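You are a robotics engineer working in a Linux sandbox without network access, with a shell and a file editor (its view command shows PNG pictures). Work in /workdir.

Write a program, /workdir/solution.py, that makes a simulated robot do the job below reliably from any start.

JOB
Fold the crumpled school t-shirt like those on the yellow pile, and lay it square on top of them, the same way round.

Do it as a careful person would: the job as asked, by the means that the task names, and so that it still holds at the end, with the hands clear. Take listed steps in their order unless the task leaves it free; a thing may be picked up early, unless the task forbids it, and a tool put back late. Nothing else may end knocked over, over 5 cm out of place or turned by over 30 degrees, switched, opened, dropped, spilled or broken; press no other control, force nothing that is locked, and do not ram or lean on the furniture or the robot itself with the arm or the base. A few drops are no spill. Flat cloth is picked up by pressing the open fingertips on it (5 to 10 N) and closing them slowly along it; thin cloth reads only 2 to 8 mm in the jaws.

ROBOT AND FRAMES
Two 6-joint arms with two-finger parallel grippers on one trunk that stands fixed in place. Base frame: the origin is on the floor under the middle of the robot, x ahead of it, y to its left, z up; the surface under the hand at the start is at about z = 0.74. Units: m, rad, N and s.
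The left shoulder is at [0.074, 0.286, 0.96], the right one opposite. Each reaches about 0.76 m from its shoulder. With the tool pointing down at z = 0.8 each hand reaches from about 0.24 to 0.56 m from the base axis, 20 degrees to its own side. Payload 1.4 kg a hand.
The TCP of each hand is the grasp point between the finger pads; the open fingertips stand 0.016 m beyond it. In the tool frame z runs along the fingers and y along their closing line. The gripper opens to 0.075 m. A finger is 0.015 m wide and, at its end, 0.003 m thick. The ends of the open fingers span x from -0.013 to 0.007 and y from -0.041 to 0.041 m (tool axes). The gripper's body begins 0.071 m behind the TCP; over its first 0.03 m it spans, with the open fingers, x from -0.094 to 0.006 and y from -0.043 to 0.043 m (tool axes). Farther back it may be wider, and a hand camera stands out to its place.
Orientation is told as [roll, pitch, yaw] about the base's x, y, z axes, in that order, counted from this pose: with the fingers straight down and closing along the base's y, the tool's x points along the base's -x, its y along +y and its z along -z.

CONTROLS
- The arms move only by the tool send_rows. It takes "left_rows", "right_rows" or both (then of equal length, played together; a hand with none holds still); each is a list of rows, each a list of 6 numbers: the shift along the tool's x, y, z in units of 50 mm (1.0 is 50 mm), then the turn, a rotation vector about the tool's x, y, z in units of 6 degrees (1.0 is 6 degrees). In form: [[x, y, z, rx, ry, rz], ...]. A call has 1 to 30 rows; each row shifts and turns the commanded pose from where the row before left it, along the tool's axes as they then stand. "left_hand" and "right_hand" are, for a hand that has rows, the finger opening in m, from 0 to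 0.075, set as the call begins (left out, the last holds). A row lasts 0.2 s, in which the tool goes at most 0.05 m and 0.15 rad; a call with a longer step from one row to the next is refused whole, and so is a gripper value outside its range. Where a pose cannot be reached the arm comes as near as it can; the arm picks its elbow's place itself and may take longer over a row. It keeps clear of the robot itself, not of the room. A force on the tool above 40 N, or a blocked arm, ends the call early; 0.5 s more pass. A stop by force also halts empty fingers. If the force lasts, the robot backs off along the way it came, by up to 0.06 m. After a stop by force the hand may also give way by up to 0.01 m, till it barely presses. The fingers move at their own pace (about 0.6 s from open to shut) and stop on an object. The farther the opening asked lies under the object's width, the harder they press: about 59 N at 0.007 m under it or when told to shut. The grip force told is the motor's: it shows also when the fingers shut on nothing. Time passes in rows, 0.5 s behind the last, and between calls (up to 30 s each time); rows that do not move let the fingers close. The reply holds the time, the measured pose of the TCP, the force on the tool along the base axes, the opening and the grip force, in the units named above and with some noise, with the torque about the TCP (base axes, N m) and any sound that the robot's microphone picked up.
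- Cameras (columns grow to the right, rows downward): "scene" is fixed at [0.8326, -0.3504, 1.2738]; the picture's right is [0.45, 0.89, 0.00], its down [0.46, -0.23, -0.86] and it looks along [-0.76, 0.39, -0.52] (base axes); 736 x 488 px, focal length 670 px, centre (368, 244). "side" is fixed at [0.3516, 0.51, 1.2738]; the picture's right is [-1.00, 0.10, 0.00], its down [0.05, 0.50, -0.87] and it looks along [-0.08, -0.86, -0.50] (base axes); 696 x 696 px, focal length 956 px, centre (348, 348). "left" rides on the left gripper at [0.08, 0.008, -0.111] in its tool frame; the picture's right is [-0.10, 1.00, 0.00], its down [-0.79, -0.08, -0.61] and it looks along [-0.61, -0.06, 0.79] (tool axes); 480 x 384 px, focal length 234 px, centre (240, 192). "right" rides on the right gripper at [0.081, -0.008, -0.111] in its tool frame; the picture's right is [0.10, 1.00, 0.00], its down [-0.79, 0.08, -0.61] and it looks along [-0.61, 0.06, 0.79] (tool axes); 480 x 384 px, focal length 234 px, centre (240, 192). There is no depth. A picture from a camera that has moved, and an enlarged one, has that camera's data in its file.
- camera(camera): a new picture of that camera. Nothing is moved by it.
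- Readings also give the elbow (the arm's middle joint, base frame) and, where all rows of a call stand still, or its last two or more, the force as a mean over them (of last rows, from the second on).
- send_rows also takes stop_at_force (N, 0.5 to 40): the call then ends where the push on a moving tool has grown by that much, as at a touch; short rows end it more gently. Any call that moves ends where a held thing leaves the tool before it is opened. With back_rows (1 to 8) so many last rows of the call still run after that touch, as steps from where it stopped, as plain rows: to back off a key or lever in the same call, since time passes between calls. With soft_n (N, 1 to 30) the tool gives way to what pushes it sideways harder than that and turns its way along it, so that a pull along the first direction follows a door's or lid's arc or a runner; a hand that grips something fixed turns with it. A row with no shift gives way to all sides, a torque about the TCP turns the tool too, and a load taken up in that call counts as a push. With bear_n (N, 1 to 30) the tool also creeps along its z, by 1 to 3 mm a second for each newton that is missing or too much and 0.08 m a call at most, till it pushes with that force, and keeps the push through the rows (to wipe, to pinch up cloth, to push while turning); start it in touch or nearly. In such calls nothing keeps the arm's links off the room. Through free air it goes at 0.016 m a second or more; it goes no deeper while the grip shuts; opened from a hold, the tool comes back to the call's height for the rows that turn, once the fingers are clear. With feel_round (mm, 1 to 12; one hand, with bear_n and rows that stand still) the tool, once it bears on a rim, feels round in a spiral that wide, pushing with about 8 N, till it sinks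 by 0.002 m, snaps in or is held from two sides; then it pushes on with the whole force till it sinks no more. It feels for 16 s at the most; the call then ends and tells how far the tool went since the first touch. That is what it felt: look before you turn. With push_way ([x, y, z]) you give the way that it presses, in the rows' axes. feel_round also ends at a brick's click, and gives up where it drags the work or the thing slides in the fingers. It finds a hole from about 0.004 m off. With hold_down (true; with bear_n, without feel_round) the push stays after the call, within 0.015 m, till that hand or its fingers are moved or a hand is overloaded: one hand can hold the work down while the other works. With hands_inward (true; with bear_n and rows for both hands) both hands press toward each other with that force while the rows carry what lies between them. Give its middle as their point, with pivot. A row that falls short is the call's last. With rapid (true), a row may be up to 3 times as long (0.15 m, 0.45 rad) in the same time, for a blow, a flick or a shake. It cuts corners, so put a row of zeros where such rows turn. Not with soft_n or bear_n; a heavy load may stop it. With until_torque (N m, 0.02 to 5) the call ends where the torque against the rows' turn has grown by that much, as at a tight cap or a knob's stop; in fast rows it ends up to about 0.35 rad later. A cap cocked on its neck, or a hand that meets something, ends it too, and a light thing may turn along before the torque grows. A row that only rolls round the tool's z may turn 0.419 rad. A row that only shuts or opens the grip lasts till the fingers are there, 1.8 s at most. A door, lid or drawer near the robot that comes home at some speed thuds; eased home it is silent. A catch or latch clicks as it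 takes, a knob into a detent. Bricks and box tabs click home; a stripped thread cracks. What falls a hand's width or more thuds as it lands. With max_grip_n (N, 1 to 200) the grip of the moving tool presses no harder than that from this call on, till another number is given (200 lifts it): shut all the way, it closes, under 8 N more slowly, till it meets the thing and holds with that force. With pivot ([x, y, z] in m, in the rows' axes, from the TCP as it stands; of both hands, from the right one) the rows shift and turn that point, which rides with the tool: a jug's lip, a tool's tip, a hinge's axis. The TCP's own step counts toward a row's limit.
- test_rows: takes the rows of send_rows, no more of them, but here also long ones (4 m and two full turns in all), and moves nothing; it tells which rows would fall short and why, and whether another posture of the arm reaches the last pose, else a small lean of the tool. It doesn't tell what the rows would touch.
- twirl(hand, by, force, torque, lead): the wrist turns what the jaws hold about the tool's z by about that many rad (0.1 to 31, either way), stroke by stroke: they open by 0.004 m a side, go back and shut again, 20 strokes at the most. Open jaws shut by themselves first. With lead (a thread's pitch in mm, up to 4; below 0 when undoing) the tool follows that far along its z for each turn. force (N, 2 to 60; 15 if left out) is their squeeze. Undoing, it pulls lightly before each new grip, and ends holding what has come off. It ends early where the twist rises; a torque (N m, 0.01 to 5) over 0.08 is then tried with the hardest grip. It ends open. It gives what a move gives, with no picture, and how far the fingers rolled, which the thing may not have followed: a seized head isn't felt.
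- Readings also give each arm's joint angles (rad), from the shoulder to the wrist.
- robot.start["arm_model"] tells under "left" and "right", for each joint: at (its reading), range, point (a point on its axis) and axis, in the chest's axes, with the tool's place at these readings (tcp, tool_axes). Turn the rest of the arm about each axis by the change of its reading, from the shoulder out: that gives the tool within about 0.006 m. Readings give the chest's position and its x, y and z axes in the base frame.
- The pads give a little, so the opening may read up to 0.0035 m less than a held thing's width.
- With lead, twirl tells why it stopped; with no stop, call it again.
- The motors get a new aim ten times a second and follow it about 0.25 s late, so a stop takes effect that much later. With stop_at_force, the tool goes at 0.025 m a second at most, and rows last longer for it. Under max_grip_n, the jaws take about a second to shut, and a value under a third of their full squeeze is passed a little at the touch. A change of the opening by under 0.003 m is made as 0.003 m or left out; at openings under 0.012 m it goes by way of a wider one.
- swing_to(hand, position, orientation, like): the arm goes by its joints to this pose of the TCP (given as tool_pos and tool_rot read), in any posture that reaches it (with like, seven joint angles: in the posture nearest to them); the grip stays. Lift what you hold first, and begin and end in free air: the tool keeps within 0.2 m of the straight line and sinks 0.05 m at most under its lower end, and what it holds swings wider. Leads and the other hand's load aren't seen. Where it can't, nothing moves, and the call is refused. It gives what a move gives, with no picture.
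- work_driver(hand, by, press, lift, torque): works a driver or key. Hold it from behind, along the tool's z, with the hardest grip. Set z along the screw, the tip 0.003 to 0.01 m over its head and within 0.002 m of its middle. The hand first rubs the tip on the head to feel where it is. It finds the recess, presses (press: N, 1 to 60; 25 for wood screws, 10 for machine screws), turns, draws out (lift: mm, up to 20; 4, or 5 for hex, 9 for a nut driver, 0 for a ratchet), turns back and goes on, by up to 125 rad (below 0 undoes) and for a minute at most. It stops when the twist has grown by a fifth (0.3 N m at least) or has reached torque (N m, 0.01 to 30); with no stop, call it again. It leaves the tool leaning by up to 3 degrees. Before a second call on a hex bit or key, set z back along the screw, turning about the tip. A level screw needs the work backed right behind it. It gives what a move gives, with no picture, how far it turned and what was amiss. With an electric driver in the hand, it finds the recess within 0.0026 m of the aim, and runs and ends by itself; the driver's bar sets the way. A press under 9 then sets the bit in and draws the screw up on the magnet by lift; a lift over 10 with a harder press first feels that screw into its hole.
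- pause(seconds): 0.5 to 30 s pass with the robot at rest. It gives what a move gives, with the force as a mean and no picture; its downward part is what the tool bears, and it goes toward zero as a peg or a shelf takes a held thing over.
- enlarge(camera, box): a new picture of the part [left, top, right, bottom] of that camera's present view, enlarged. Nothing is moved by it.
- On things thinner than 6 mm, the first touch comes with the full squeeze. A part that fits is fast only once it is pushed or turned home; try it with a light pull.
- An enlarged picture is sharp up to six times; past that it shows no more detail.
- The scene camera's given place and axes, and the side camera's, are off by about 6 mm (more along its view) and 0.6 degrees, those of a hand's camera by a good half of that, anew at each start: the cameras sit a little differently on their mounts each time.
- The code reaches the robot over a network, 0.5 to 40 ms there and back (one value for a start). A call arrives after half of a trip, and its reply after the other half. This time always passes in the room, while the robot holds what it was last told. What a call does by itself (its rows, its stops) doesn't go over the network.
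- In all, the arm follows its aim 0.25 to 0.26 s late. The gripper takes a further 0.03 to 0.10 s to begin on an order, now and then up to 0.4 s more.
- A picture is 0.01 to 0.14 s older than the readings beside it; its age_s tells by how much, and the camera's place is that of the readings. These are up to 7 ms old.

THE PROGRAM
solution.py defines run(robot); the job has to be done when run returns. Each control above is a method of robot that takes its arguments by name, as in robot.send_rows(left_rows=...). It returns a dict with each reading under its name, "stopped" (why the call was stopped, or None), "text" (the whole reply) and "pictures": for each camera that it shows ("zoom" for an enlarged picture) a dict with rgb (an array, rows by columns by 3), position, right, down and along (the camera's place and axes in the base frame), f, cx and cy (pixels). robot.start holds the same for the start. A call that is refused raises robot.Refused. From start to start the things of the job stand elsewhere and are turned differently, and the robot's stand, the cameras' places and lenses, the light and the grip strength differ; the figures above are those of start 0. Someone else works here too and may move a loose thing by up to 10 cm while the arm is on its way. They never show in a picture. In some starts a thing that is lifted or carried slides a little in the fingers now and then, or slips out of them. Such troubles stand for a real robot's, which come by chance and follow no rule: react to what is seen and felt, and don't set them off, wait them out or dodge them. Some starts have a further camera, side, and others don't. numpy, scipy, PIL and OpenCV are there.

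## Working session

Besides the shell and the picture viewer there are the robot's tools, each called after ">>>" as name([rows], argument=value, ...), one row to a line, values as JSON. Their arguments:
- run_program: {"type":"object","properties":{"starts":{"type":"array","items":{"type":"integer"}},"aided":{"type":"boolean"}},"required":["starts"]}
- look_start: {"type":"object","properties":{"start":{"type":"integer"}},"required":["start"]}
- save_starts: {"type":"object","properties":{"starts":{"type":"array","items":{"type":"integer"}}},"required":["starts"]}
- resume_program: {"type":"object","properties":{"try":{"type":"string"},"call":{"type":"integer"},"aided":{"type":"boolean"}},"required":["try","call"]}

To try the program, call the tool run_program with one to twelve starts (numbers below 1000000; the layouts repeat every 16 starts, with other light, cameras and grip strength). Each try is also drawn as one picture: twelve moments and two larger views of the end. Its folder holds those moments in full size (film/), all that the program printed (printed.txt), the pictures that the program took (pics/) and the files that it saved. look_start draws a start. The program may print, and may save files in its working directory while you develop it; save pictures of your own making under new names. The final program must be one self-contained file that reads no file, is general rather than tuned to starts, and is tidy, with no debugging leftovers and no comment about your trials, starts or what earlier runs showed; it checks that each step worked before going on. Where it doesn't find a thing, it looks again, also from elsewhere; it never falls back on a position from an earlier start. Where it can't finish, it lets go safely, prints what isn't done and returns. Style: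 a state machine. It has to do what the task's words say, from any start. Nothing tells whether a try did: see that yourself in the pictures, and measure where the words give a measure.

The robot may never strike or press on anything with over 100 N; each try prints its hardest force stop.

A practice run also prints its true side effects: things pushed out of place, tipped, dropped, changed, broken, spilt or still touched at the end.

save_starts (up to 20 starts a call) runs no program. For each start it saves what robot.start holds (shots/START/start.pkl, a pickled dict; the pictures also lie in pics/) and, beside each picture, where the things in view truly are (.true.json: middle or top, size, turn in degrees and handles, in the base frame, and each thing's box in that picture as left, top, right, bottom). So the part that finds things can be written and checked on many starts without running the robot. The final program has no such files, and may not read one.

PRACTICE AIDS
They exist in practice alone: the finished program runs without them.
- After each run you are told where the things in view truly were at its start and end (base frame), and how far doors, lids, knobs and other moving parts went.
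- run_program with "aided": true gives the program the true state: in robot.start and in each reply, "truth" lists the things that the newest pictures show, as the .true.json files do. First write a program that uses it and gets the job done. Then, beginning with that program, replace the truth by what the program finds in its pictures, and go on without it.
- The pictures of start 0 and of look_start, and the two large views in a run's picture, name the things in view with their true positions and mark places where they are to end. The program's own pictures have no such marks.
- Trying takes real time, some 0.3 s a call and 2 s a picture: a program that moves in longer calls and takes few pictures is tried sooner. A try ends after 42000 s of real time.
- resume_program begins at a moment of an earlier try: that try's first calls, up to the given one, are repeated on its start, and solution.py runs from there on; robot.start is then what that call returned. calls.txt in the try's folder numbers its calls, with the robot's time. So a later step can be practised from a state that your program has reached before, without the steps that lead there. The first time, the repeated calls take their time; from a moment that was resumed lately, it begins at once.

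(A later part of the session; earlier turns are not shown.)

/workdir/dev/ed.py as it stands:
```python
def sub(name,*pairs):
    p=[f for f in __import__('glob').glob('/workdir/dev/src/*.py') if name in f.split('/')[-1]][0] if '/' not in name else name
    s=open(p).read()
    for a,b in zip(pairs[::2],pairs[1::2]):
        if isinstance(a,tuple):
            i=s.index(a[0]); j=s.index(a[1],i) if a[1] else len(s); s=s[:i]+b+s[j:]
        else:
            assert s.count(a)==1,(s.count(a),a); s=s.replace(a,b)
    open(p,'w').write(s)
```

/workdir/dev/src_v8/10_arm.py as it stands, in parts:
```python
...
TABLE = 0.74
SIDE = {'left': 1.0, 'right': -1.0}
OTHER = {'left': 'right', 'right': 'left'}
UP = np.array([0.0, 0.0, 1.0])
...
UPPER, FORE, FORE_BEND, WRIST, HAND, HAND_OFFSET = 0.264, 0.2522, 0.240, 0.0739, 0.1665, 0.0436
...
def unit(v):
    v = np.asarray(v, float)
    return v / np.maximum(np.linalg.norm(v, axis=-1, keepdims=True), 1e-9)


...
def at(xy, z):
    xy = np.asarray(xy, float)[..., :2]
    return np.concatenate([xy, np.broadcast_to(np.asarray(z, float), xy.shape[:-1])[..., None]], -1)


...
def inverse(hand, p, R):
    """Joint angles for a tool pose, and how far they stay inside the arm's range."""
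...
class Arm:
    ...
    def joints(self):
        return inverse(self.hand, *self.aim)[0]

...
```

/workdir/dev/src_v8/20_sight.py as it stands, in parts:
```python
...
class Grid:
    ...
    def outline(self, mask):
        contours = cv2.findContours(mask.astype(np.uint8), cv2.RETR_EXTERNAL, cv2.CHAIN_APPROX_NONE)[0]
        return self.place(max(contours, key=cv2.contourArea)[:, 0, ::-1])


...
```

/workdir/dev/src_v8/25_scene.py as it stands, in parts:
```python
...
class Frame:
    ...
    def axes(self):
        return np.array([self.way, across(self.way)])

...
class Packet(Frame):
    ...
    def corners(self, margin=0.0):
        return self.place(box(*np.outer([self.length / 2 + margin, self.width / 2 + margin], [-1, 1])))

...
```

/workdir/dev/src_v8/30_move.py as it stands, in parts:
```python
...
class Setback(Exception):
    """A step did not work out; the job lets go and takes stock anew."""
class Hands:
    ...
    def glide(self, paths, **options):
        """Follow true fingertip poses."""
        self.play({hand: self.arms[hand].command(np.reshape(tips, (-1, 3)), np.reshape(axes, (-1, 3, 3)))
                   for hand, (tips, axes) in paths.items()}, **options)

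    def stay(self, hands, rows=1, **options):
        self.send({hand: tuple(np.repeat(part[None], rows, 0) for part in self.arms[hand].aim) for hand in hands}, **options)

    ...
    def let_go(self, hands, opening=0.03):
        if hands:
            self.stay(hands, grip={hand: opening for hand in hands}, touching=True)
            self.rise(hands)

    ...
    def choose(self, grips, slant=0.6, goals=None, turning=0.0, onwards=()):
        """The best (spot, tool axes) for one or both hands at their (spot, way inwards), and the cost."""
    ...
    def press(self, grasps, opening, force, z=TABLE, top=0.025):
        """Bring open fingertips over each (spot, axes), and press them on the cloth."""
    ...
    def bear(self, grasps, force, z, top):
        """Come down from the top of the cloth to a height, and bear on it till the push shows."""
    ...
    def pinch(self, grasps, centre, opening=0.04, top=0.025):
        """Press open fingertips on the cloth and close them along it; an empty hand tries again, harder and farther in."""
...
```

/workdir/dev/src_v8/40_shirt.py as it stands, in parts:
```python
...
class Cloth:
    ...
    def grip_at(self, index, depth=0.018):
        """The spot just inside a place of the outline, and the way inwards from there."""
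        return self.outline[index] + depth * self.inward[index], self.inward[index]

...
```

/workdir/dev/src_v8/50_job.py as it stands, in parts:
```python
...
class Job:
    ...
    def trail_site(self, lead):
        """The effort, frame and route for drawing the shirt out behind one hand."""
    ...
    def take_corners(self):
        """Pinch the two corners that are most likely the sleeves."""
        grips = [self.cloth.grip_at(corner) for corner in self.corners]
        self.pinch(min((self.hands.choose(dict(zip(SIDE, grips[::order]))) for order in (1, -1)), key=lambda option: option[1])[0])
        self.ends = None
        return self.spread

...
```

```bash
cd /workdir; cat dev/devhooks.py; cat /tmp/mis.py
```

```text
import time, pickle, os, numpy as np, cv2
from PIL import Image
np.set_printoptions(precision=3, suppress=True, linewidth=220)
class Link:
    """counts calls, keeps the newest truth"""
    def __init__(s, robot, n=0):
        s.boxes={}; s.robot=robot; s.start=robot.start; s.Refused=robot.Refused; s.n=n; s.truth=None; s.last=None; s.t=robot.start.get('time',0); s.t0=time.time()
    def __getattr__(s,name):
        if name.startswith('__'): raise AttributeError(name)
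        f=getattr(s.robot,name)
        def g(**k):
            t=time.time(); r=f(**k); s.n+=1; s.last=r if 'left_tool_pos' in r else s.last; s.real=time.time()-t
            s.dt=r.get('time',s.t)-s.t; s.t=r.get('time',s.t)
            for x in r.get('truth') or []:
                if 'neck' in x: s.truth=x
                elif x.get('name','').startswith('folded'): s.boxes[round(x['centre'][2],2)]=x['centre'][:2]+[x['yaw']]
            return r
        return g
def log(*a):
    with open('log.txt','a') as f: print(*a,file=f)
def trace(self,*a):
    r=getattr(self,'robot',None) or self.hands.robot
    log(f'[{r.n} {r.t:.0f}s {time.time()-r.t0:.0f}]',*a)
def trace_call(self,call,reply):
    r=self.robot
    notes=[(k,v) for k,v in reply.items() if isinstance(v,str) and k!='text']
    s=' | '.join(f"{h[0]} n{len(call[h+'_rows'])} tip{self.arms[h].tip} lag{((self.arms[h].read[0]-self.arms[h].aim[0])*1000).round(0)} F{reply[h+'_force']} w{reply[h+'_width']}" for h in ('left','right') if h+'_rows' in call)
    log(f'   {r.n} {r.t:.1f}s dt{r.dt:.1f} real{r.real:.0f}',s,[k for k in call if not k.endswith('_rows')],notes or '')
def picture(chart,marks=(),mask=None,lines=()):
    im=np.clip(chart.colour*215,0,255).astype('u1'); g=chart.grid
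    im=np.ascontiguousarray(im)
    m=chart.cloth if mask is None else mask
    cs=cv2.findContours(m.astype('u1'),cv2.RETR_LIST,cv2.CHAIN_APPROX_NONE)[0]
    cv2.drawContours(im,cs,-1,(255,255,255),1)
    for L,c in lines: cv2.polylines(im,[np.round(g.index(L)[:,::-1]).astype('i4')],True,c,1)
    for p,c in marks: cv2.circle(im,tuple(int(v) for v in g.index(p)[::-1]),3,c,-1)
    return np.ascontiguousarray(im[::-1,::-1])
def keep(self,name,chart,marks=(),mask=None,lines=()):
    r=self.hands.robot; marks=[(p,(255,0,255)) for p in marks]; t=r.truth
    if t:
        marks+=[(p,c) for p,c in zip(t['own_corners']+[t['neck']],[(255,0,0),(255,90,0),(0,0,255),(0,160,255),(0,0,0)])]
        trace(self,name,'truth',t['own_corners'],t['neck'],t['lies_open'],t['top_z'],r.boxes)
    im=picture(chart,marks,mask,lines)
    cv2.putText(im,f'{os.path.basename(os.getcwd()).split("start")[-1]}:{r.n} {name}',(3,13),0,0.45,(0,255,0),1)
    Image.fromarray(im).save(f'm{r.n:04d}_{name}.png')
    views=[w.lens.__dict__|{'rgb':w.rgb,'clear':np.packbits(w.clear),'white':self.hands[w.lens.hand].white} for w in chart.views]
    if views: pickle.dump(dict(views=views,low=chart.grid.low,shape=chart.grid.shape,cell=chart.grid.cell,truth=t),open(f'm{r.n:04d}_{name}.pkl','wb'))
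def snap(self,name):
    """enlarged views of the fixed cameras round the low hands"""
    r=self.hands.robot; tips=np.array([a.tip for a in self.hands.arms.values() if a.holding] or [np.r_[self.cloth.centre,0.76]]); c3=tips.mean(0); c3[2]=(c3[2]+0.74)/2
    for c in ('scene','side'):
        try:
            p=r.camera(camera=c)['pictures'][c]; im=np.asarray(p['rgb']); d=c3-np.array(p['position']); z=d@p['along']
            u,v,h=p['cx']+p['f']*(d@p['right'])/z,p['cy']+p['f']*(d@p['down'])/z,p['f']*0.27/z
            box=[int(max(u-h,0)),int(max(v-h*0.75,0)),int(min(u+h,im.shape[1])),int(min(v+h*0.75,im.shape[0]))]
            Image.fromarray(im).crop(box).resize((640,480),Image.LANCZOS).save(f's{r.n:04d}_{name}_{c}.jpg')
        except Exception as e: log('snap',e)
def zoom(self,name,c3,half=0.17):
    r=self.hands.robot; p=r.camera(camera='scene')['pictures']['scene']; im=np.asarray(p['rgb']); d=np.array(c3)-np.array(p['position']); z=d@p['along']
    u,v,h=p['cx']+p['f']*(d@p['right'])/z,p['cy']+p['f']*(d@p['down'])/z,p['f']*half/z
    try:
        q=r.enlarge(camera='scene',box=[int(max(u-h,0)),int(max(v-h*0.75,0)),int(min(u+h,im.shape[1])),int(min(v+h*0.75,im.shape[0]))])['pictures']['zoom']
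        Image.fromarray(np.asarray(q['rgb'])).resize((640,480),Image.LANCZOS).save(f's{r.n:04d}_{name}_scene.jpg')
    except Exception as e: log('zoom',e)
def install(ns):
    ns['Job'].zoom=zoom
    ns['Job'].snap=snap
    ns['Hands'].trace=trace; ns['Hands'].trace_call=trace_call; ns['Job'].trace=trace; ns['Job'].keep=keep
import glob, traceback, zlib, io
LATE=('take_stock','second_side','roll','stage','stack','square_up')
def load(ns,f):
    class U(pickle.Unpickler):
        def find_class(s,m,n): return ns[n] if n in ns and m not in('numpy','builtins','collections') and isinstance(ns[n],type) else super().find_class(m,n)
    job,name,n,truth=U(io.BytesIO(zlib.decompress(open(f,'rb').read()))).load()
    if job.cloth:
        for v in job.cloth.chart.views+list(getattr(job,'views',[])): v.classify(job.hands[v.lens.hand].white)
    return job,name,n,truth
def drive(ns, robot, first=None, limit=90, setbacks=3, minutes=999, stop=(), prep=None, late=25):
    """runs the state machine, pickling the job before each state; picks a pickle up again when resumed"""
    link=Link(robot); job=None
    if robot.start.get('time',0)>0.01:
        for f in sorted(glob.glob('/workdir/runs/*/state_*.key'),reverse=True):
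            k=pickle.load(open(f,'rb'))
            if abs(k['time']-robot.start['time'])<0.6 and all(np.allclose(k[h],robot.start.get(h+'_tool_pos',k[h]),atol=0.002) for h in('left','right')):
                job,name,link.n,link.truth=load(ns,f[:-4]+'.z'); job.hands.robot=link; log('resumed',f,robot.start['time']); break
        if job is None: print('no state'); return
    else: job=ns['Job'](link); name='survey'
    if prep: first=prep(job) or first
    state=getattr(job,first or name); n=0; seen=[]
    while state and n<limit and not (n and state.__name__ in stop):
        used=(time.time()-link.t0)/60
        if used>minutes+(late if state.__name__ in LATE else 0): break
        n+=1; trace(job,'STATE',state.__name__); seen.append(state.__name__)
        try: dump(ns,job,state.__name__,link)
        except Exception: log(traceback.format_exc())
        try: state=state()
        except (ns['Setback'],ValueError,IndexError,TypeError) as e:
            if not isinstance(e,ns['Setback']): log(traceback.format_exc())
            setbacks-=1; trace(job,'SETBACK',state.__name__,e); seen.append('!'); state=job.recover
            if setbacks<0: break
        except Exception:
            log(traceback.format_exc()); print(traceback.format_exc()[-300:]); break
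    dump(ns,job,state.__name__ if state else 'end',link)
    if state is None:
        try: job.finish(); zoom(job,'end',np.r_[job.pile.origin,job.pile.top])
        except Exception: log(traceback.format_exc())
    trace(job,'END',state and state.__name__,job.undone); log('PATH',' '.join(x for x in seen if x!='take_stock')); print(state and state.__name__,job.undone); return job
def dump(ns,job,name,link):
    if not link.last: return
    import sys,types,copy,copyreg
    mod=ns['__name__']; old=sys.modules.get(mod); fake=types.ModuleType(mod); fake.__dict__.update(ns); sys.modules[mod]=fake
    r=job.hands.robot; job.hands.robot=None; lo=job.hands.lookouts; job.hands.lookouts={}
    class P(pickle.Pickler):
        def reducer_override(s,o):
            if type(o).__name__=='View': return (copyreg.__newobj__,(type(o),),{k:o.__dict__[k] for k in('lens','rgb','clear')})
            if type(o).__name__=='Grid': return (ns['Grid'],(o.low,o.low+(np.array(o.shape)-0.5)*o.cell,o.cell))
            return NotImplemented
    try:
        b=io.BytesIO(); P(b).dump((job,name,link.n,link.truth)); open(f'state_{link.n:04d}_{name}.z','wb').write(zlib.compress(b.getvalue(),1))
        pickle.dump({'time':link.last['time'],**{h:link.last[h+'_tool_pos'] for h in('left','right')}},open(f'state_{link.n:04d}_{name}.key','wb'))
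    finally:
        job.hands.robot=r; job.hands.lookouts=lo
        if old is None: del sys.modules[mod]
        else: sys.modules[mod]=old
import sys,glob,pickle; sys.argv=sys.argv[:1]
exec(open('/workdir/dev/replay.py').read().split('for f in A:')[0])
def views_of(f):
    d=pickle.load(open(f,'rb')); out=[]
    for w in d['views']:
        v=View.__new__(View); v.lens=Lens.__new__(Lens); v.lens.__dict__.update({k:x for k,x in w.items() if k not in('rgb','clear','white')}); v.rgb=w['rgb']; v.clear=np.unpackbits(w['clear']).reshape(v.rgb.shape[:2]).astype(bool); v.classify(w['white']); out.append(v)
    return out
for d in sorted(glob.glob('/workdir/runs/02[89]_start*')):
    st=sorted(glob.glob(d+'/state_*_stack.z')); ms=sorted(glob.glob(d+'/m*_stacked.pkl'))
    if not ms: continue
    job=devhooks.load(ns,st[-1])[0]
    for m in (ms[0],ms[-1]):
        views=views_of(m); badge=find_badge(views, at(job.pile.place(job.packet.badge), job.pile.top + 0.015), 0.1)
        below,above=locate_on_pile(views,job.pile,job.packet,badge)
        zones=[v.clear&v.cover([job.pile.block(TABLE,0.12)]) for v in views]; area=sum((v.clear&v.cover([job.pile.block()])).sum() for v in views)
        cov=[v.cover([below.block(),above.block(job.pile.top)]) for v in views]
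        print(m[14:],'wrong %.3f'%(sum(((c!=v.cloth)&z).sum() for c,v,z in zip(cov,views,zones))/area),'extra %.3f'%(sum((~c&v.cloth&z).sum() for c,v,z in zip(cov,views,zones))/area),'pile moved',job.pile.local(below.origin).round(3),'badge h %.3f'%(badge[2]-job.pile.top))
```

```bash
cd /workdir && for s in 32 34 35 39 40 42 47; do echo "== $s"; awk '/STATE stack/{f=1} f' runs/029_start$s/log.txt | grep -E "on pile|shove|bear_n" | cut -c1-210; done
```

```text
== 32
   169 307.3s dt0.9 real27 r n2 tip[ 0.512 -0.445  0.743] lag[ 1. -0. -1.] F[-4.0, 1.9, 6.2] w0.0398 ['bear_n'] 
[180 324s 7717] on pile [ 0.332 -0.471  0.802] pile [ 0.351 -0.463] 0.0 shift [-0.002  0.009] 0.087 0.019
[180 324s 7717] shove right 0.0 4 4 [-0.524  0.     0.   ] [-0.356  0.     0.   ] hold [0.05  0.015] [ 0.398 -0.436  0.782] 0.17 [-0.004  0.017]
   183 329.3s dt1.0 real37 r n2 tip[ 0.403 -0.461  0.791] lag[-1.  0.  5.] F[2.7, -1.4, 7.6] w0.075 ['bear_n'] 
   184 330.2s dt0.9 real41 r n2 tip[ 0.401 -0.446  0.79 ] lag[  3. -10.   3.] F[3.7, -5.1, 7.6] w0.0747 ['bear_n'] 
[191 339s 7889] on pile [ 0.333 -0.467  0.802] pile [ 0.351 -0.463] 0.0 shift [-0.003  0.004] 0.035 0.009
== 34
   174 322.4s dt0.9 real30 r n2 tip[ 0.449 -0.409  0.743] lag[ 3. -0. -1.] F[2.8, -2.1, 4.6] w0.0397 ['bear_n'] 
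[185 342s 7257] on pile [ 0.272 -0.417  0.799] pile [ 0.308 -0.418] 0.0 shift [ 0.012 -0.008] -0.158 0.032
[185 342s 7258] shove right 0.0 4 4 [-0.175  0.     0.   ] [-0.412  0.     0.   ] hold [0.037 0.042] [ 0.355 -0.381  0.782] -0.24 [ 0.018 -0.012]
   188 347.1s dt0.9 real39 r n2 tip[ 0.323 -0.364  0.789] lag[-1.  1.  4.] F[0.9, -0.1, 7.2] w0.0747 ['bear_n'] 
   189 348.1s dt1.0 real38 r n2 tip[ 0.342 -0.375  0.79 ] lag[-12.   6.   5.] F[-5.6, 2.7, 3.6] w0.0747 ['bear_n'] 
[196 359s 7433] on pile [ 0.281 -0.416  0.8  ] pile [ 0.301 -0.414] 0.0 shift [-0.005 -0.002] -0.07 0.013
== 35
   258 489.0s dt1.0 real24 r n2 tip[ 0.449 -0.722  0.748] lag[ 7. -4.  4.] F[-2.1, 3.1, 3.7] w0.0402 ['bear_n'] 
[269 505s 9210] on pile [ 0.274 -0.705  0.796] pile [ 0.299 -0.715] 0.0 shift [ 0.001 -0.013] -0.105 0.025
[269 505s 9210] shove right 0.01 4 4 [-0.873  0.045 -0.053] [-1.058  0.069 -0.122] hold [0.05  0.005] [ 0.351 -0.721  0.78 ] -0.19 [ 0.002 -0.021]
   272 511.3s dt1.0 real27 r n2 tip[ 0.344 -0.692  0.791] lag[-1. -1.  7.] F[0.5, -0.1, 6.5] w0.0751 ['bear_n'] 
   273 512.2s dt0.9 real32 r n2 tip[ 0.347 -0.709  0.792] lag[-4. 11.  5.] F[1.8, 0.2, 5.6] w0.0748 ['bear_n'] 
[280 521s 9347] on pile [ 0.276 -0.708  0.795] pile [ 0.299 -0.717] 0.0 shift [ 0.003 -0.013] -0.105 0.025
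[280 521s 9348] shove right 0.01 4 4 [-0.698  0.053 -0.045] [-0.883  0.089 -0.108] hold [0.05 0.01] [ 0.352 -0.718  0.78 ] -0.19 [ 0.004 -0.021]
   283 526.9s dt1.0 real28 r n2 tip[ 0.343 -0.69   0.791] lag[-1. -2.  7.] F[2.2, -2.6, 7.6] w0.0751 ['bear_n'] 
   284 527.9s dt1.0 real36 r n2 tip[ 0.347 -0.704  0.793] lag[-5. 13.  4.] F[-2.9, 7.2, 6.4] w0.0748 ['bear_n'] 
[291 536s 9490] on pile [ 0.276 -0.709  0.796] pile [ 0.299 -0.715] 0.0 shift [ 0.003 -0.009] -0.087 0.019
[291 536s 9491] shove right 0.0 4 4 [-0.873  0.045 -0.053] [-1.04   0.035 -0.06 ] hold [0.05 0.02] [ 0.354 -0.705  0.78 ] -0.17 [ 0.006 -0.016]
   294 542.4s dt0.9 real32 r n2 tip[ 0.341 -0.682  0.791] lag[-2. -1.  7.] F[-2.2, 3.4, 5.6] w0.0751 ['bear_n'] 
   295 543.4s dt1.0 real59 r n2 tip[ 0.346 -0.695  0.792] lag[-7.  9.  4.] F[1.6, -2.0, 3.1] w0.0751 ['bear_n'] 
[302 552s 9703] on pile [ 0.277 -0.71   0.798] pile [ 0.299 -0.717] 0.0 shift [ 0.002 -0.01 ] -0.087 0.02
[302 552s 9704] shove right 0.01 4 4 [-0.873  0.045 -0.053] [-1.04   0.071 -0.12 ] hold [0.05 0.01] [ 0.352 -0.718  0.78 ] -0.17 [ 0.003 -0.018]
   305 557.7s dt1.0 real22 r n2 tip[ 0.343 -0.695  0.791] lag[-2. -2.  7.] F[-0.4, 1.9, 6.4] w0.0751 ['bear_n'] 
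   306 558.6s dt0.9 real23 r n2 tip[ 0.345 -0.705  0.792] lag[-6. 13.  4.] F[4.2, -3.3, 7.7] w0.0748 ['bear_n'] 
[313 567s 9810] on pile [ 0.275 -0.71   0.796] pile [ 0.299 -0.717] 0.0 shift [ 0.004 -0.01 ] -0.087 0.02
== 39
   131 250.3s dt1.0 real29 r n2 tip[ 0.55  -0.414  0.743] lag[ 5. -1. -1.] F[-1.2, 0.5, 3.8] w0.04 ['bear_n'] 
[142 265s 6098] on pile [ 0.373 -0.427  0.802] pile [ 0.404 -0.411] 0.0 shift [0.009 0.007] 0.07 0.019
[142 265s 6099] shove right 0.0 4 4 [-0.524  0.     0.   ] [-0.384  0.     0.   ] hold [ 0.029 -0.034] [ 0.442 -0.437  0.783] 0.14 [0.015 0.013]
   145 269.9s dt0.9 real54 r n2 tip[ 0.42  -0.454  0.789] lag[-1. -0.  2.] F[-1.0, 1.0, 4.9] w0.0749 ['bear_n'] 
   146 270.9s dt1.0 real57 r n2 tip[ 0.434 -0.439  0.789] lag[-8. -2.  3.] F[-5.9, -0.5, 2.9] w0.0749 ['bear_n'] 
[153 279s 6328] on pile [ 0.381 -0.424  0.8  ] pile [ 0.399 -0.414] 0.0 shift [-0.  0.] -0.018 0.002
== 40
   139 253.7s dt0.9 real31 r n2 tip[ 0.557 -0.308  0.743] lag[ 1.  0. -1.] F[-3.9, -0.5, 4.2] w0.0399 ['bear_n'] 
[150 270s 6478] on pile [ 0.387 -0.332  0.796] pile [ 0.404 -0.318] 0.0 shift [-0.002  0.013] 0.21 0.036
[150 270s 6478] shove right 0.0 4 4 [-0.175  0.     0.   ] [0.115 0.    0.   ] hold [0.05 0.01] [ 0.453 -0.294  0.783] 0.29 [-0.002  0.021]
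   153 274.4s dt0.9 real34 r n2 tip[ 0.453 -0.329  0.788] lag[-2.  0.  1.] F[-0.7, 0.0, 5.9] w0.0749 ['bear_n'] 
   154 275.6s dt1.2 real49 r n3 tip[ 0.453 -0.303  0.788] lag[-0. -8.  3.] F[3.9, -3.5, 8.4] w0.0745 ['bear_n'] 
[161 284s 6648] on pile [ 0.39  -0.322  0.796] pile [ 0.402 -0.319] 0.0 shift [-0.005  0.003] 0.07 0.013
== 42
   188 360.9s dt0.9 real22 r n2 tip[ 0.557 -0.72   0.758] lag[11. -5. 13.] F[-3.0, 2.9, 7.1] w0.0398 ['bear_n'] 
[199 376s 8132] on pile [ 0.369 -0.696  0.801] pile [ 0.402 -0.713] 0.0 shift [ 0.005 -0.018] -0.245 0.045
[199 376s 8133] shove right 0.08 4 4 [-0.524  0.242 -0.14 ] [-0.849  0.231 -0.262] hold [0.05 0.02] [ 0.457 -0.704  0.784] -0.33 [ 0.007 -0.025]
   202 381.2s dt0.9 real50 r n2 tip[ 0.436 -0.667  0.794] lag[ 0. -2.  6.] F[2.4, -0.9, 6.3] w0.0748 ['bear_n'] 
   203 382.3s dt1.1 real48 r n3 tip[ 0.451 -0.695  0.795] lag[-6.  9.  5.] F[-5.8, 7.8, 3.0] w0.0748 ['bear_n'] 
[210 391s 8306] on pile [ 0.377 -0.702  0.8  ] pile [ 0.402 -0.716] 0.0 shift [ 0.001 -0.015] -0.158 0.033
[210 391s 8307] shove right 0.09 4 4 [-0.698  0.267 -0.224] [-0.936  0.249 -0.337] hold [0.05  0.005] [ 0.454 -0.722  0.784] -0.24 [ 0.002 -0.023]
   213 396.0s dt0.9 real21 r n2 tip[ 0.445 -0.689  0.794] lag[-2. -2.  6.] F[1.7, -1.4, 7.9] w0.0748 ['bear_n'] 
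   214 397.3s dt1.3 real36 r n3 tip[ 0.45  -0.711  0.795] lag[-4. 10.  5.] F[-6.6, 9.0, 5.8] w0.0746 ['bear_n'] 
[221 405s 8418] on pile [ 0.379 -0.712  0.801] pile [ 0.402 -0.716] 0.0 shift [ 0.    -0.007] -0.14 0.022
[221 405s 8419] shove right 0.09 4 4 [-0.698  0.321 -0.269] [-0.918  0.254 -0.333] hold [0.05  0.002] [ 0.454 -0.723  0.784] -0.22 [ 0.    -0.014]
   224 410.8s dt0.9 real24 r n2 tip[ 0.45  -0.701  0.795] lag[ 0. -2.  7.] F[0.6, -0.3, 7.4] w0.0748 ['bear_n'] 
   225 411.9s dt1.1 real56 r n3 tip[ 0.452 -0.714  0.796] lag[-1.  9.  5.] F[-3.4, 7.2, 6.6] w0.0746 ['bear_n'] 
[232 420s 8578] on pile [ 0.379 -0.714  0.801] pile [ 0.402 -0.713] 0.0 shift [ 0.001 -0.003] -0.14 0.018
[232 420s 8579] shove right 0.04 4 4 [-0.524  0.242 -0.14 ] [-0.744  0.206 -0.189] hold [0.05  0.042] [ 0.456 -0.677  0.784] -0.22 [ 0.002 -0.006]
   235 425.1s dt0.9 real35 r n2 tip[ 0.442 -0.661  0.793] lag[-1. -0.  5.] F[1.3, -0.9, 8.5] w0.0748 ['bear_n'] 
   236 426.0s dt0.9 real42 r n2 tip[ 0.448 -0.67   0.793] lag[-8.  7.  4.] F[-5.5, 6.9, 4.8] w0.0748 ['bear_n'] 
[243 434s 8760] on pile [ 0.378 -0.714  0.803] pile [ 0.402 -0.716] 0.0 shift [ 0.002 -0.006] -0.123 0.019
== 47
   144 261.9s dt0.9 real23 r n2 tip[ 0.447 -0.417  0.743] lag[ 6.  0. -1.] F[3.5, -1.7, 3.8] w0.0398 ['bear_n'] 
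[155 286s 6384] on pile [ 0.263 -0.41   0.797] pile [ 0.299 -0.415] 0.0 shift [ 0.01  -0.011] -0.228 0.04
[155 286s 6384] shove right 0.0 4 4 [-0.175  0.     0.   ] [-0.482  0.     0.   ] hold [0.05  0.042] [ 0.358 -0.38   0.781] -0.31 [ 0.016 -0.016]
   158 291.3s dt0.9 real26 r n2 tip[ 0.323 -0.355  0.788] lag[-1. -0.  3.] F[-0.3, 1.9, 6.9] w0.0743 ['bear_n'] 
   159 292.5s dt1.2 real44 r n3 tip[ 0.344 -0.372  0.79 ] lag[-13.   8.   5.] F[-3.6, 2.7, 5.7] w0.0743 ['bear_n'] 
[166 304s 6563] on pile [ 0.273 -0.413  0.798] pile [ 0.309 -0.415] 0.0 shift [ 0.015 -0.004] -0.105 0.027
[166 304s 6563] shove right 0.0 4 4 [-0.175  0.     0.   ] [-0.36  0.    0.  ] hold [0.013 0.042] [ 0.333 -0.375  0.781] -0.19 [ 0.022 -0.006]
   169 308.4s dt0.9 real40 r n2 tip[ 0.3   -0.37   0.789] lag[-1. -0.  4.] F[0.9, 0.2, 6.2] w0.0745 ['bear_n'] 
   170 309.4s dt1.0 real51 r n2 tip[ 0.318 -0.372  0.79 ] lag[-14.   3.   5.] F[-5.0, 0.9, 3.5] w0.0745 ['bear_n'] 
[177 321s 6798] on pile [ 0.283 -0.411  0.796] pile [ 0.297 -0.415] 0.0 shift [-0.008 -0.005] -0.053 0.015
```

```bash
cd /workdir && cat > /tmp/e1.py <<'EOF'
import sys; sys.path.insert(0,'/workdir/dev')
from ed import sub
sub('10_arm',
"""        costs = 100 * np.maximum(0.02 - slack, 0) + 0.3 * ((leans - tilts[:, None]) ** 2).sum(-1) + firm * turns ** 2
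""","""        costs = 100 * np.maximum(0.02 - slack, 0) + 0.6 * np.maximum(0.8 - joints[..., 2], 0)
        costs += 0.3 * ((leans - tilts[:, None]) ** 2).sum(-1) + firm * turns ** 2
""")
sub('30_move',
'''        """Follow commanded poses, equally many for each hand, at an even pace; a few that fall short are skipped."""''',
'''        """Follow commanded poses, equally many for each hand, slower near full stretch; a few that fall short are skipped."""''',
"""            costs += [np.linalg.norm(np.diff(places, axis=0), axis=1) / step,
                      (turns[:-1].inv() * turns[1:]).magnitude() / swing]
""","""            bends = np.maximum(inverse(hand, places, turns.as_matrix())[0][:, 2] - FORE_BEND, 0.2)
            costs += [np.linalg.norm(np.diff(places, axis=0), axis=1) / step,
                      (turns[:-1].inv() * turns[1:]).magnitude() / swing, np.abs(np.diff(1 / bends)) / 0.3]
""",
("    def pinch(self, grasps","    def level_axes"),
'''    def pinch(self, grasps, centre, opening=0.04, top=0.025, z=TABLE, least=0.0008):
        """Press open fingertips on the cloth and close them along it; with too little a hand tries again, harder and farther in."""
        if grasps is None:
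            raise Setback('the shirt is out of reach')
        self.press(grasps, opening, 6, z, top)
        for last in (False, True):
            self.stay(grasps, grip={hand: 0.0 for hand in grasps}, max_grip_n=50, touching=True)
            for hand in grasps:
                self.arms[hand].holding = self.arms[hand].width > (0.0008 if last else least)
            grasps = {hand: (spot + 0.007 * unit(centre - spot), R) for hand, (spot, R) in grasps.items() if not self.arms[hand].holding}
            if not grasps:
                return
            if last:
                raise Setback('the fingers shut on nothing')
            self.stay(grasps, grip={hand: 0.02 for hand in grasps}, touching=True)
            self.glide({hand: (at(spot, z + top), R) for hand, (spot, R) in grasps.items()}, hold=2,
                       grip={hand: opening for hand in grasps})
            self.bear(grasps, 9, z, top)

''',
"""        self.glide({hand: (tips[1:] + sunk * UP, axes[1:])}, step=0.03, swing=0.12, bear_n=force, touching=True)
""","""        self.glide({hand: (tips[1:] + sunk * UP, axes[1:])}, step=0.03, swing=0.12, bear_n=force, touching=True)
        lag = np.clip(at(tips[-1] - self.arms[hand].tip, 0.0), -0.015, 0.015)
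        self.glide({hand: (tips[-1] + sunk * UP + lag, axes[-1])}, bear_n=force, touching=True)
""")
EOF
python /tmp/e1.py; grep -n "first_side" runs/029_start38/log.txt | head; awk '/STATE first_side/{f=1} f' runs/029_start38/log.txt | head -24 | cut -c1-260
for s in 32 34 35 39 40 42 47 28; do awk '/STATE first_side/{f=1} f&&/max_grip/{print; exit}' runs/029_start$s/log.txt | grep -o " w0\.[0-9]*" | tr '\n' ' '; echo; done
```

```text
138:[120 212s 5013] STATE first_side
295:PATH survey take_tip start_afresh trail trail try_span lay_down take_corners spread lay_down take_hem lay_flat turn_over spread lay_down take_hem lay_flat first_side take_tip start_afresh trail trail try_span lay_down take_corners spread lay_flat take_hem lay_flat take_corners spread lay_down take_hem lay_flat turn_over spread lay_down
[120 212s 5013] STATE first_side
[120 212s 5020] first [(np.float64(23.5), 1, array([0.285, 0.08 ]), -20), (np.float64(17.3), 1, array([0.615, 0.11 ]), -140), (np.float64(9.4), -1, array([0.45 , 0.185]), -110), (np.float64(9.5), -1, array([0.51, 0.2 ]), -120)]
[120 212s 5020]   grasps [('left', array([0.583, 0.225]), array([0.519, 0.303, 0.173])), ('right', array([0.279, 0.052]), array([0.519, 0.   , 0.   ]))]
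   121 222.2s dt9.9 real29 l n8 tip[0.583 0.225 0.813] lag[ 0. -0.  3.] F[7.2, -1.4, 0.4] w0.0396 | r n8 tip[0.278 0.051 0.814] lag[-1. -1.  4.] F[1.6, 1.4, 0.7] w0.0396 ['rapid', 'left_hand', 'right_hand'] 
   122 223.3s dt1.1 real30 l n3 tip[0.584 0.225 0.746] lag[ 1. -0.  2.] F[-2.9, 1.9, 3.8] w0.0396 | r n3 tip[0.278 0.053 0.746] lag[-1.  1.  2.] F[-0.4, -1.4, 3.2] w0.0396 [] 
   123 224.3s dt1.0 real46 l n2 tip[0.585 0.226 0.745] lag[2. 1. 1.] F[-5.0, 0.0, 7.0] w0.0396 | r n2 tip[0.278 0.053 0.744] lag[-2.  1.  0.] F[-0.8, -2.3, 7.3] w0.0396 ['bear_n'] 
   124 229.8s dt5.5 real482 l n1 tip[0.59  0.224 0.745] lag[ 7. -1.  6.] F[2.1, -1.2, 7.4] w0.0037 | r n1 tip[0.277 0.052 0.744] lag[-2.  1.  6.] F[-0.4, 0.8, 7.6] w0.0042 ['max_grip_n', 'left_hand', 'right_hand'] 
   125 234.2s dt4.4 real127 l n18 tip[0.706 0.065 1.119] lag[-0.  0. -1.] F[-10.1, 2.9, -4.3] w0.0033 | r n18 tip[ 0.586 -0.262  1.119] lag[-0.  1. -1.] F[-6.2, -1.2, -4.2] w0.004 [] 
   126 238.8s dt4.6 real116 l n19 tip[0.362 0.191 0.757] lag[ 3. -1. -1.] F[3.1, -1.1, -2.4] w0.0033 | r n19 tip[ 0.241 -0.14   0.758] lag[ 3. -3. -0.] F[-0.1, -0.8, 0.6] w0.004 [] 
   127 239.7s dt0.9 real37 l n1 tip[0.361 0.191 0.757] lag[ 2. -1. -1.] F[0.0, -0.6, -1.1] w0.0253 | r n1 tip[ 0.241 -0.14   0.758] lag[ 1. -2. -0.] F[-1.1, -1.2, 1.1] w0.0249 ['left_hand', 'right_hand'] 
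   128 241.9s dt2.2 real50 l n8 tip[0.336 0.2   0.847] lag[ 1. -0. -1.] F[1.7, -0.5, -2.1] w0.0253 | r n8 tip[ 0.215 -0.13   0.848] lag[-0. -2.  0.] F[1.5, 2.7, 0.4] w0.0249 [] 
   129 245.3s dt3.4 real11 l n13 tip[0.529 0.089 1.015] lag[-1. -0. -0.] F[-3.8, 0.3, -1.8] w0.075 | r n13 tip[0.37  0.046 1.129] lag[-1.  1. -0.] F[0.6, 1.0, 0.6] w0.075 ['rapid', 'left_hand', 'right_hand'] 
   132 248.4s dt3.1 real14 l n9 tip[ 0.31  -0.046  1.199] lag[ 2. -0. -0.] F[-2.4, 0.1, -2.0] w0.075 | r n9 tip[ 0.267 -0.122  1.178] lag[ 0. -2.  1.] F[-0.1, 0.2, 1.7] w0.075 ['rapid', 'left_hand', 'right_hand'] 
[134 248s 5970] STATE take_stock
[134 248s 5970] half 0.907 1 [0.444 0.174] [-0.342 -0.94 ] [ 0.278 -0.001]
[134 248s 5970] stock 0.764 0.742 [0.492 0.143] [-0.423 -0.906] [ 0.27  -0.033]
[134 248s 5970] stock truth [[0.571, 0.091, 0.748], [0.41, 0.183, 0.744], [0.311, -0.136, 0.741], [0.544, -0.208, 0.752]] [0.29, -0.208, 0.742] 0.73 0.777 {0.77: [0.405, -0.515, -89.0], 0.75: [0.415, -0.51, -91.0]}
[134 248s 5970] STATE take_tip
   135 253.5s dt5.1 real20 l n13 tip[0.295 0.361 0.984] lag[ 1. -1.  2.] F[3.2, 0.3, 1.7] w0.075 | r n13 tip[ 0.535 -0.199  0.811] lag[0. 0. 1.] F[-8.6, -0.3, -0.9] w0.04 ['rapid', 'right_hand'] 
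   136 254.6s dt1.1 real12 r n3 tip[ 0.534 -0.199  0.745] lag[-1.  0.  1.] F[-0.4, -0.7, 0.6] w0.04 [] 
   137 255.6s dt1.0 real27 r n2 tip[ 0.534 -0.198  0.741] lag[-1.  1. -3.] F[5.7, 0.4, 5.7] w0.04 ['bear_n'] 
   138 261.1s dt5.5 real193 r n1 tip[ 0.534 -0.197  0.741] lag[-1.  2.  6.] F[3.6, 1.0, 4.5] w0.004 ['max_grip_n', 'right_hand'] 
[138 261s 6222] STATE start_afresh
[138 261s 6223] STATE trail
 w0.003  w0.0028 
 w0.0025  w0.0034 
 w0.0024  w0.0019 
 w0.0036  w0.004 
 w0.0034  w0.003 
 w0.0037  w0.0037 
 w0.0032  w0.003 
 w0.0029  w0.0025 
```

```bash
cd /workdir && cat > /tmp/e2.py <<'EOF'
import sys; sys.path.insert(0,'/workdir/dev')
from ed import sub
sub('30_move',"""            self.stay(grasps, grip={hand: 0.02 for hand in grasps}, touching=True)
""","")
sub('50_job',
("    def take_tip(self)","    def start_afresh"),
'''    def pinch_one(self, places):
        """Pinch one of these places of the outline with one hand, which then leads: a pointed one, easy to draw out."""
        cloth, options = self.cloth, []
        for hand in SIDE:
            effort = self.trail_site(hand)[0]
            for index in places:
                grasps, cost = self.hands.choose({hand: cloth.grip_at(index, 0.025)})
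                options.append((effort + cloth.bluntness[index] + 0.05 * cost, hand, grasps))
        _, self.lead, grasps = min(options, key=cheapest)
        self.pinch(grasps)

    def take_tip(self):
        """Pinch up the most pointed place of the outline."""
        self.pinch_one(np.r_[np.argsort(self.cloth.bluntness)[:150:6], 0:len(self.cloth.outline):40])
        return self.start_afresh

''',
"""        if self.tries['trail'] == 1:
            hands.let_go([lead])
            self.pinch(hands.choose({lead: corner})[0])
            return self.trail
        self.pinch(hands.choose({OTHER[lead]: corner})[0])
        return self.try_span
""","""        grasps = hands.choose({OTHER[lead]: corner})[0]
        if self.tries['trail'] > 1 and grasps:
            self.pinch(grasps)
            return self.try_span
        hands.let_go([lead])
        self.pinch(hands.choose({lead: corner})[0])
        return self.trail
""",
("    def take_corners(self)","    def take_pair"),
'''    def take_corners(self):
        """Pinch the two corners that are most likely the sleeves; if they cannot be had together, the first alone."""
        grips = [self.cloth.grip_at(corner) for corner in self.corners]
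        grasps = min((self.hands.choose(dict(zip(SIDE, grips[::order]))) for order in (1, -1)), key=least_cost)[0]
        self.ends = None
        if grasps is None:
            self.pinch_one(self.corners[:1])
            self.tries['trail'] = 1
            return self.trail
        self.pinch(grasps)
        return self.spread

''',
"""        if fit > max(body_fit, 0.8):
""","""        if fit > max(body_fit, 0.89 if self.folds else 0.8):
""",
"""        self.pinch(grasps)
        self.folds, self.ends = 1, None
""","""        self.pinch(grasps, least=0.0023)
        self.folds, self.ends = 1, None
""",
"""for side in (1, -1)), key=lambda option: option[1])
""","""for side in (1, -1)), key=least_cost)
""",
"""itertools.permutations(SIDE)), key=lambda option: option[1])""","""itertools.permutations(SIDE)), key=least_cost)""",
'''def nearer_hand(xy):''','''def least_cost(choice):
    return choice[1]


def nearer_hand(xy):''')
EOF
python /tmp/e2.py; for s in 32 34 35 39 40 42 47 37; do echo "== $s"; awk '/STATE roll/{f=1} f' runs/029_start$s/log.txt | grep -E "\] (packet|shove|stack|pile) " | grep -v truth | cut -c1-210 | awk '/ stack /{print; exit} {print}'; done
```

```text
== 32
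[153 277s 7075] pile [ 0.351 -0.463] [1.    0.029] 0.7758562340666155 0.20935956546806256 0.17751089648703114 [-0.032  0.002] 0.9967816858162019
[156 281s 7091] packet [0.417 0.102] [-0.288 -0.958] [0.221 0.182 0.997 0.011] [-0.024  0.001] 0.7700850060873844
[156 281s 7093] shove right 0.3 13 13 [-1.222 -0.143  0.394] [0.749 0.511 0.476] hold [ 0.012 -0.017] [ 0.614 -0.48   0.74 ] 1.97 [0.489 0.338]
[166 301s 7448] packet [ 0.618 -0.441] [0.999 0.032] [0.222 0.179 1.001 0.011] [-0.019  0.001] 0.7555024108894276
[166 301s 7448] stack right 0.1 [-1.539  0.     0.   ] [ 0.511 -0.445] [ 0.253 -0.466]
== 34
[150 276s 6365] pile [ 0.301 -0.414] [1.    0.028] 0.7756203059111288 0.20878875748461154 0.1766909766629977 [-0.031  0.002] 0.9965550088648982
[153 282s 6378] packet [0.473 0.111] [-0.485 -0.874] [0.221 0.2   0.996 0.011] [-0.022 -0.002] 0.7628997545136545
[153 282s 6380] shove right 0.38 13 13 [-0.349  0.722 -0.263] [ 1.837  0.11  -0.404] hold [ 0.016 -0.021] [ 0.567 -0.434  0.74 ] 2.19 [0.423 0.322]
[162 302s 6733] packet [ 0.557 -0.42 ] [0.99 0.14] [0.214 0.197 0.999 0.009] [-0.019 -0.002] 0.7550692022750534
[162 302s 6735] shove right 0.0 13 13 [-0.349  0.066 -0.024] [-0.541  0.     0.   ] hold [-0.05  -0.023] [ 0.494 -0.422  0.74 ] -0.19 [-0.009  0.02 ]
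[171 317s 6883] packet [ 0.55  -0.412] [ 1.    -0.024] [0.215 0.197 0.998 0.01 ] [-0.022 -0.003] 0.7602271910295261
[171 317s 6883] stack right 0.11 [-1.595  0.     0.   ] [ 0.447 -0.409] [ 0.205 -0.416]
== 35
[234 443s 8483] pile [ 0.299 -0.715] [1.    0.019] 0.7740650807774296 0.21249786919231406 0.17987596019386476 [-0.033  0.001] 0.9945776924953041
[237 448s 8502] packet [ 0.552 -0.096] [-0.729 -0.685] [0.222 0.193 0.999 0.013] [-0.02   0.002] 0.7605675343268404
[237 448s 8504] shove right 2.85 10 13 [-0.873  0.     0.   ] [ 1.614  0.015 -0.349] hold [ 0.019 -0.018] [ 0.568 -0.578  0.74 ] 2.49 [0.428 0.452]
[246 467s 8801] packet [ 0.539 -0.565] [1.    0.016] [0.222 0.187 1.    0.011] [-0.019  0.003] 0.7583743928317253
[246 467s 8803] shove right 0.2 13 13 [-0.873  0.18  -0.214] [-0.866  0.407 -0.478] hold [-0. -0.] [ 0.545 -0.718  0.74 ] 0.01 [ 0.004 -0.154]
[255 483s 8905] packet [ 0.549 -0.704] [0.992 0.125] [0.224 0.188 0.999 0.012] [-0.02   0.002] 0.758786678061213
[255 483s 8905] stack right 0.2 [-1.446  0.044 -0.346] [ 0.441 -0.718] [ 0.199 -0.717]
== 39
[116 222s 4927] pile [ 0.399 -0.414] [1.    0.023] 0.7770292156853262 0.2079641736808272 0.17669780097041693 [-0.031  0.001] 0.9972021472350769
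[119 226s 4948] packet [ 0.449 -0.132] [-0.447  0.894] [0.217 0.175 1.004 0.011] [-0.02  -0.007] 0.7709004752309871
[119 226s 4949] shove right 0.16 13 13 [1.571 0.    0.   ] [-0.52   0.424 -0.243] hold [ 0.006 -0.039] [ 0.648 -0.453  0.74 ] -2.09 [-0.34  -0.049]
[128 244s 5709] packet [ 0.647 -0.407] [0.999 0.051] [0.214 0.18  0.999 0.012] [-0.018 -0.012] 0.755532835884271
[128 244s 5709] stack right 0.12 [-1.519  0.     0.   ] [ 0.544 -0.413] [ 0.304 -0.416]
== 40
[121 224s 5680] pile [ 0.402 -0.319] [0.999 0.037] 0.7770947927010271 0.20808068878114488 0.18064992005512104 [-0.032 -0.001] 0.9939941144990126
[127 229s 5695] packet [ 0.402 -0.082] [-0.434  0.901] [0.228 0.186 0.99  0.015] [-0.015  0.006] 0.7619486045801902
[127 229s 5696] shove right 0.29 13 13 [1.745 0.    0.   ] [-0.318  0.464 -0.153] hold [ 0.014 -0.036] [ 0.666 -0.352  0.74 ] -2.06 [-0.319 -0.125]
[136 247s 6145] packet [ 0.663 -0.298] [0.996 0.093] [0.222 0.189 0.988 0.01 ] [-0.013 -0.003] 0.758312915320917
[136 247s 6146] stack right 0.19 [-1.478  0.     0.   ] [ 0.556 -0.308] [ 0.303 -0.322]
== 42
[164 320s 7403] pile [ 0.402 -0.716] [1.   0.02] 0.7775123334457195 0.20486603607095666 0.17951171027541885 [-0.033  0.001] 0.9982637380759162
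[167 324s 7425] packet [ 0.409 -0.099] [-0.341  0.94 ] [0.222 0.188 0.993 0.01 ] [-0.021  0.007] 0.7645554725661752
[167 324s 7426] shove right 2.52 11 13 [1.396 0.    0.   ] [-0.582  0.641 -0.422] hold [ 0.    -0.019] [ 0.646 -0.615  0.74 ] -1.98 [-0.663 -0.014]
[176 341s 7696] packet [ 0.65  -0.583] [ 1.    -0.004] [0.209 0.187 0.99  0.008] [-0.02   0.003] 0.756483373530168
[176 341s 7697] shove right 0.87 13 13 [-0.873  0.404 -0.481] [-0.823  0.522 -0.563] hold [-0.034  0.025] [ 0.604 -0.695  0.74 ] 0.05 [-0.01  -0.136]
[185 355s 7865] packet [ 0.647 -0.712] [1.    0.023] [0.211 0.188 0.988 0.01 ] [-0.021  0.005] 0.7618455926510485
[185 355s 7865] stack right 1.21 [-1.286  0.221 -0.754] [ 0.546 -0.714] [ 0.309 -0.718]
== 47
[129 234s 4977] pile [ 0.299 -0.415] [1.    0.027] 0.7752421097484512 0.2078372390933829 0.1767730588134264 [-0.031  0.002] 0.9968420138123013
[132 238s 4987] packet [0.414 0.097] [-0.359 -0.933] [0.221 0.204 0.987 0.013] [-0.022  0.002] 0.7640180660081957
[132 238s 4989] shove right 0.09 13 13 [-0.524  0.242 -0.14 ] [ 1.521 -0.003 -0.07 ] hold [ 0.014 -0.02 ] [ 0.564 -0.435  0.74 ] 2.04 [0.432 0.308]
[141 256s 5711] packet [ 0.542 -0.408] [0.995 0.095] [0.213 0.208 0.98  0.014] [-0.019  0.   ] 0.754459875374572
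[141 256s 5712] stack right 0.08 [-1.475  0.     0.   ] [ 0.44  -0.417] [ 0.205 -0.418]
== 37
[272 465s 8198] pile [ 0.402 -0.665] [1.    0.021] 0.7765489351720655 0.21029966489800866 0.17971691661279252 [-0.032  0.002] 0.9960203810362768
[275 468s 8210] packet [ 0.477 -0.128] [-0.518  0.856] [0.216 0.183 0.982 0.013] [-0.022 -0.004] 0.7670262922507126
[275 468s 8212] shove right 0.37 13 13 [1.222 0.    0.   ] [-0.952  0.486 -0.682] hold [-0.006 -0.024] [ 0.642 -0.691  0.74 ] -2.17 [-0.551  0.133]
[284 488s 8399] packet [ 0.658 -0.627] [1.    0.007] [0.216 0.196 0.974 0.01 ] [-0.024 -0.011] 0.7622027843322366
[284 488s 8401] shove right 0.3 13 13 [-0.873  0.494 -0.588] [-0.845  0.51  -0.574] hold [-0.004  0.001] [ 0.64  -0.666  0.74 ] 0.03 [-0.014 -0.04 ]
[295 504s 8560] packet [ 0.656 -0.661] [1.    0.027] [0.217 0.195 0.976 0.013] [-0.023 -0.012] 0.7542428048055458
[295 504s 8561] stack right 0.61 [-1.544  0.016 -0.611] [ 0.552 -0.664] [ 0.305 -0.667]
```

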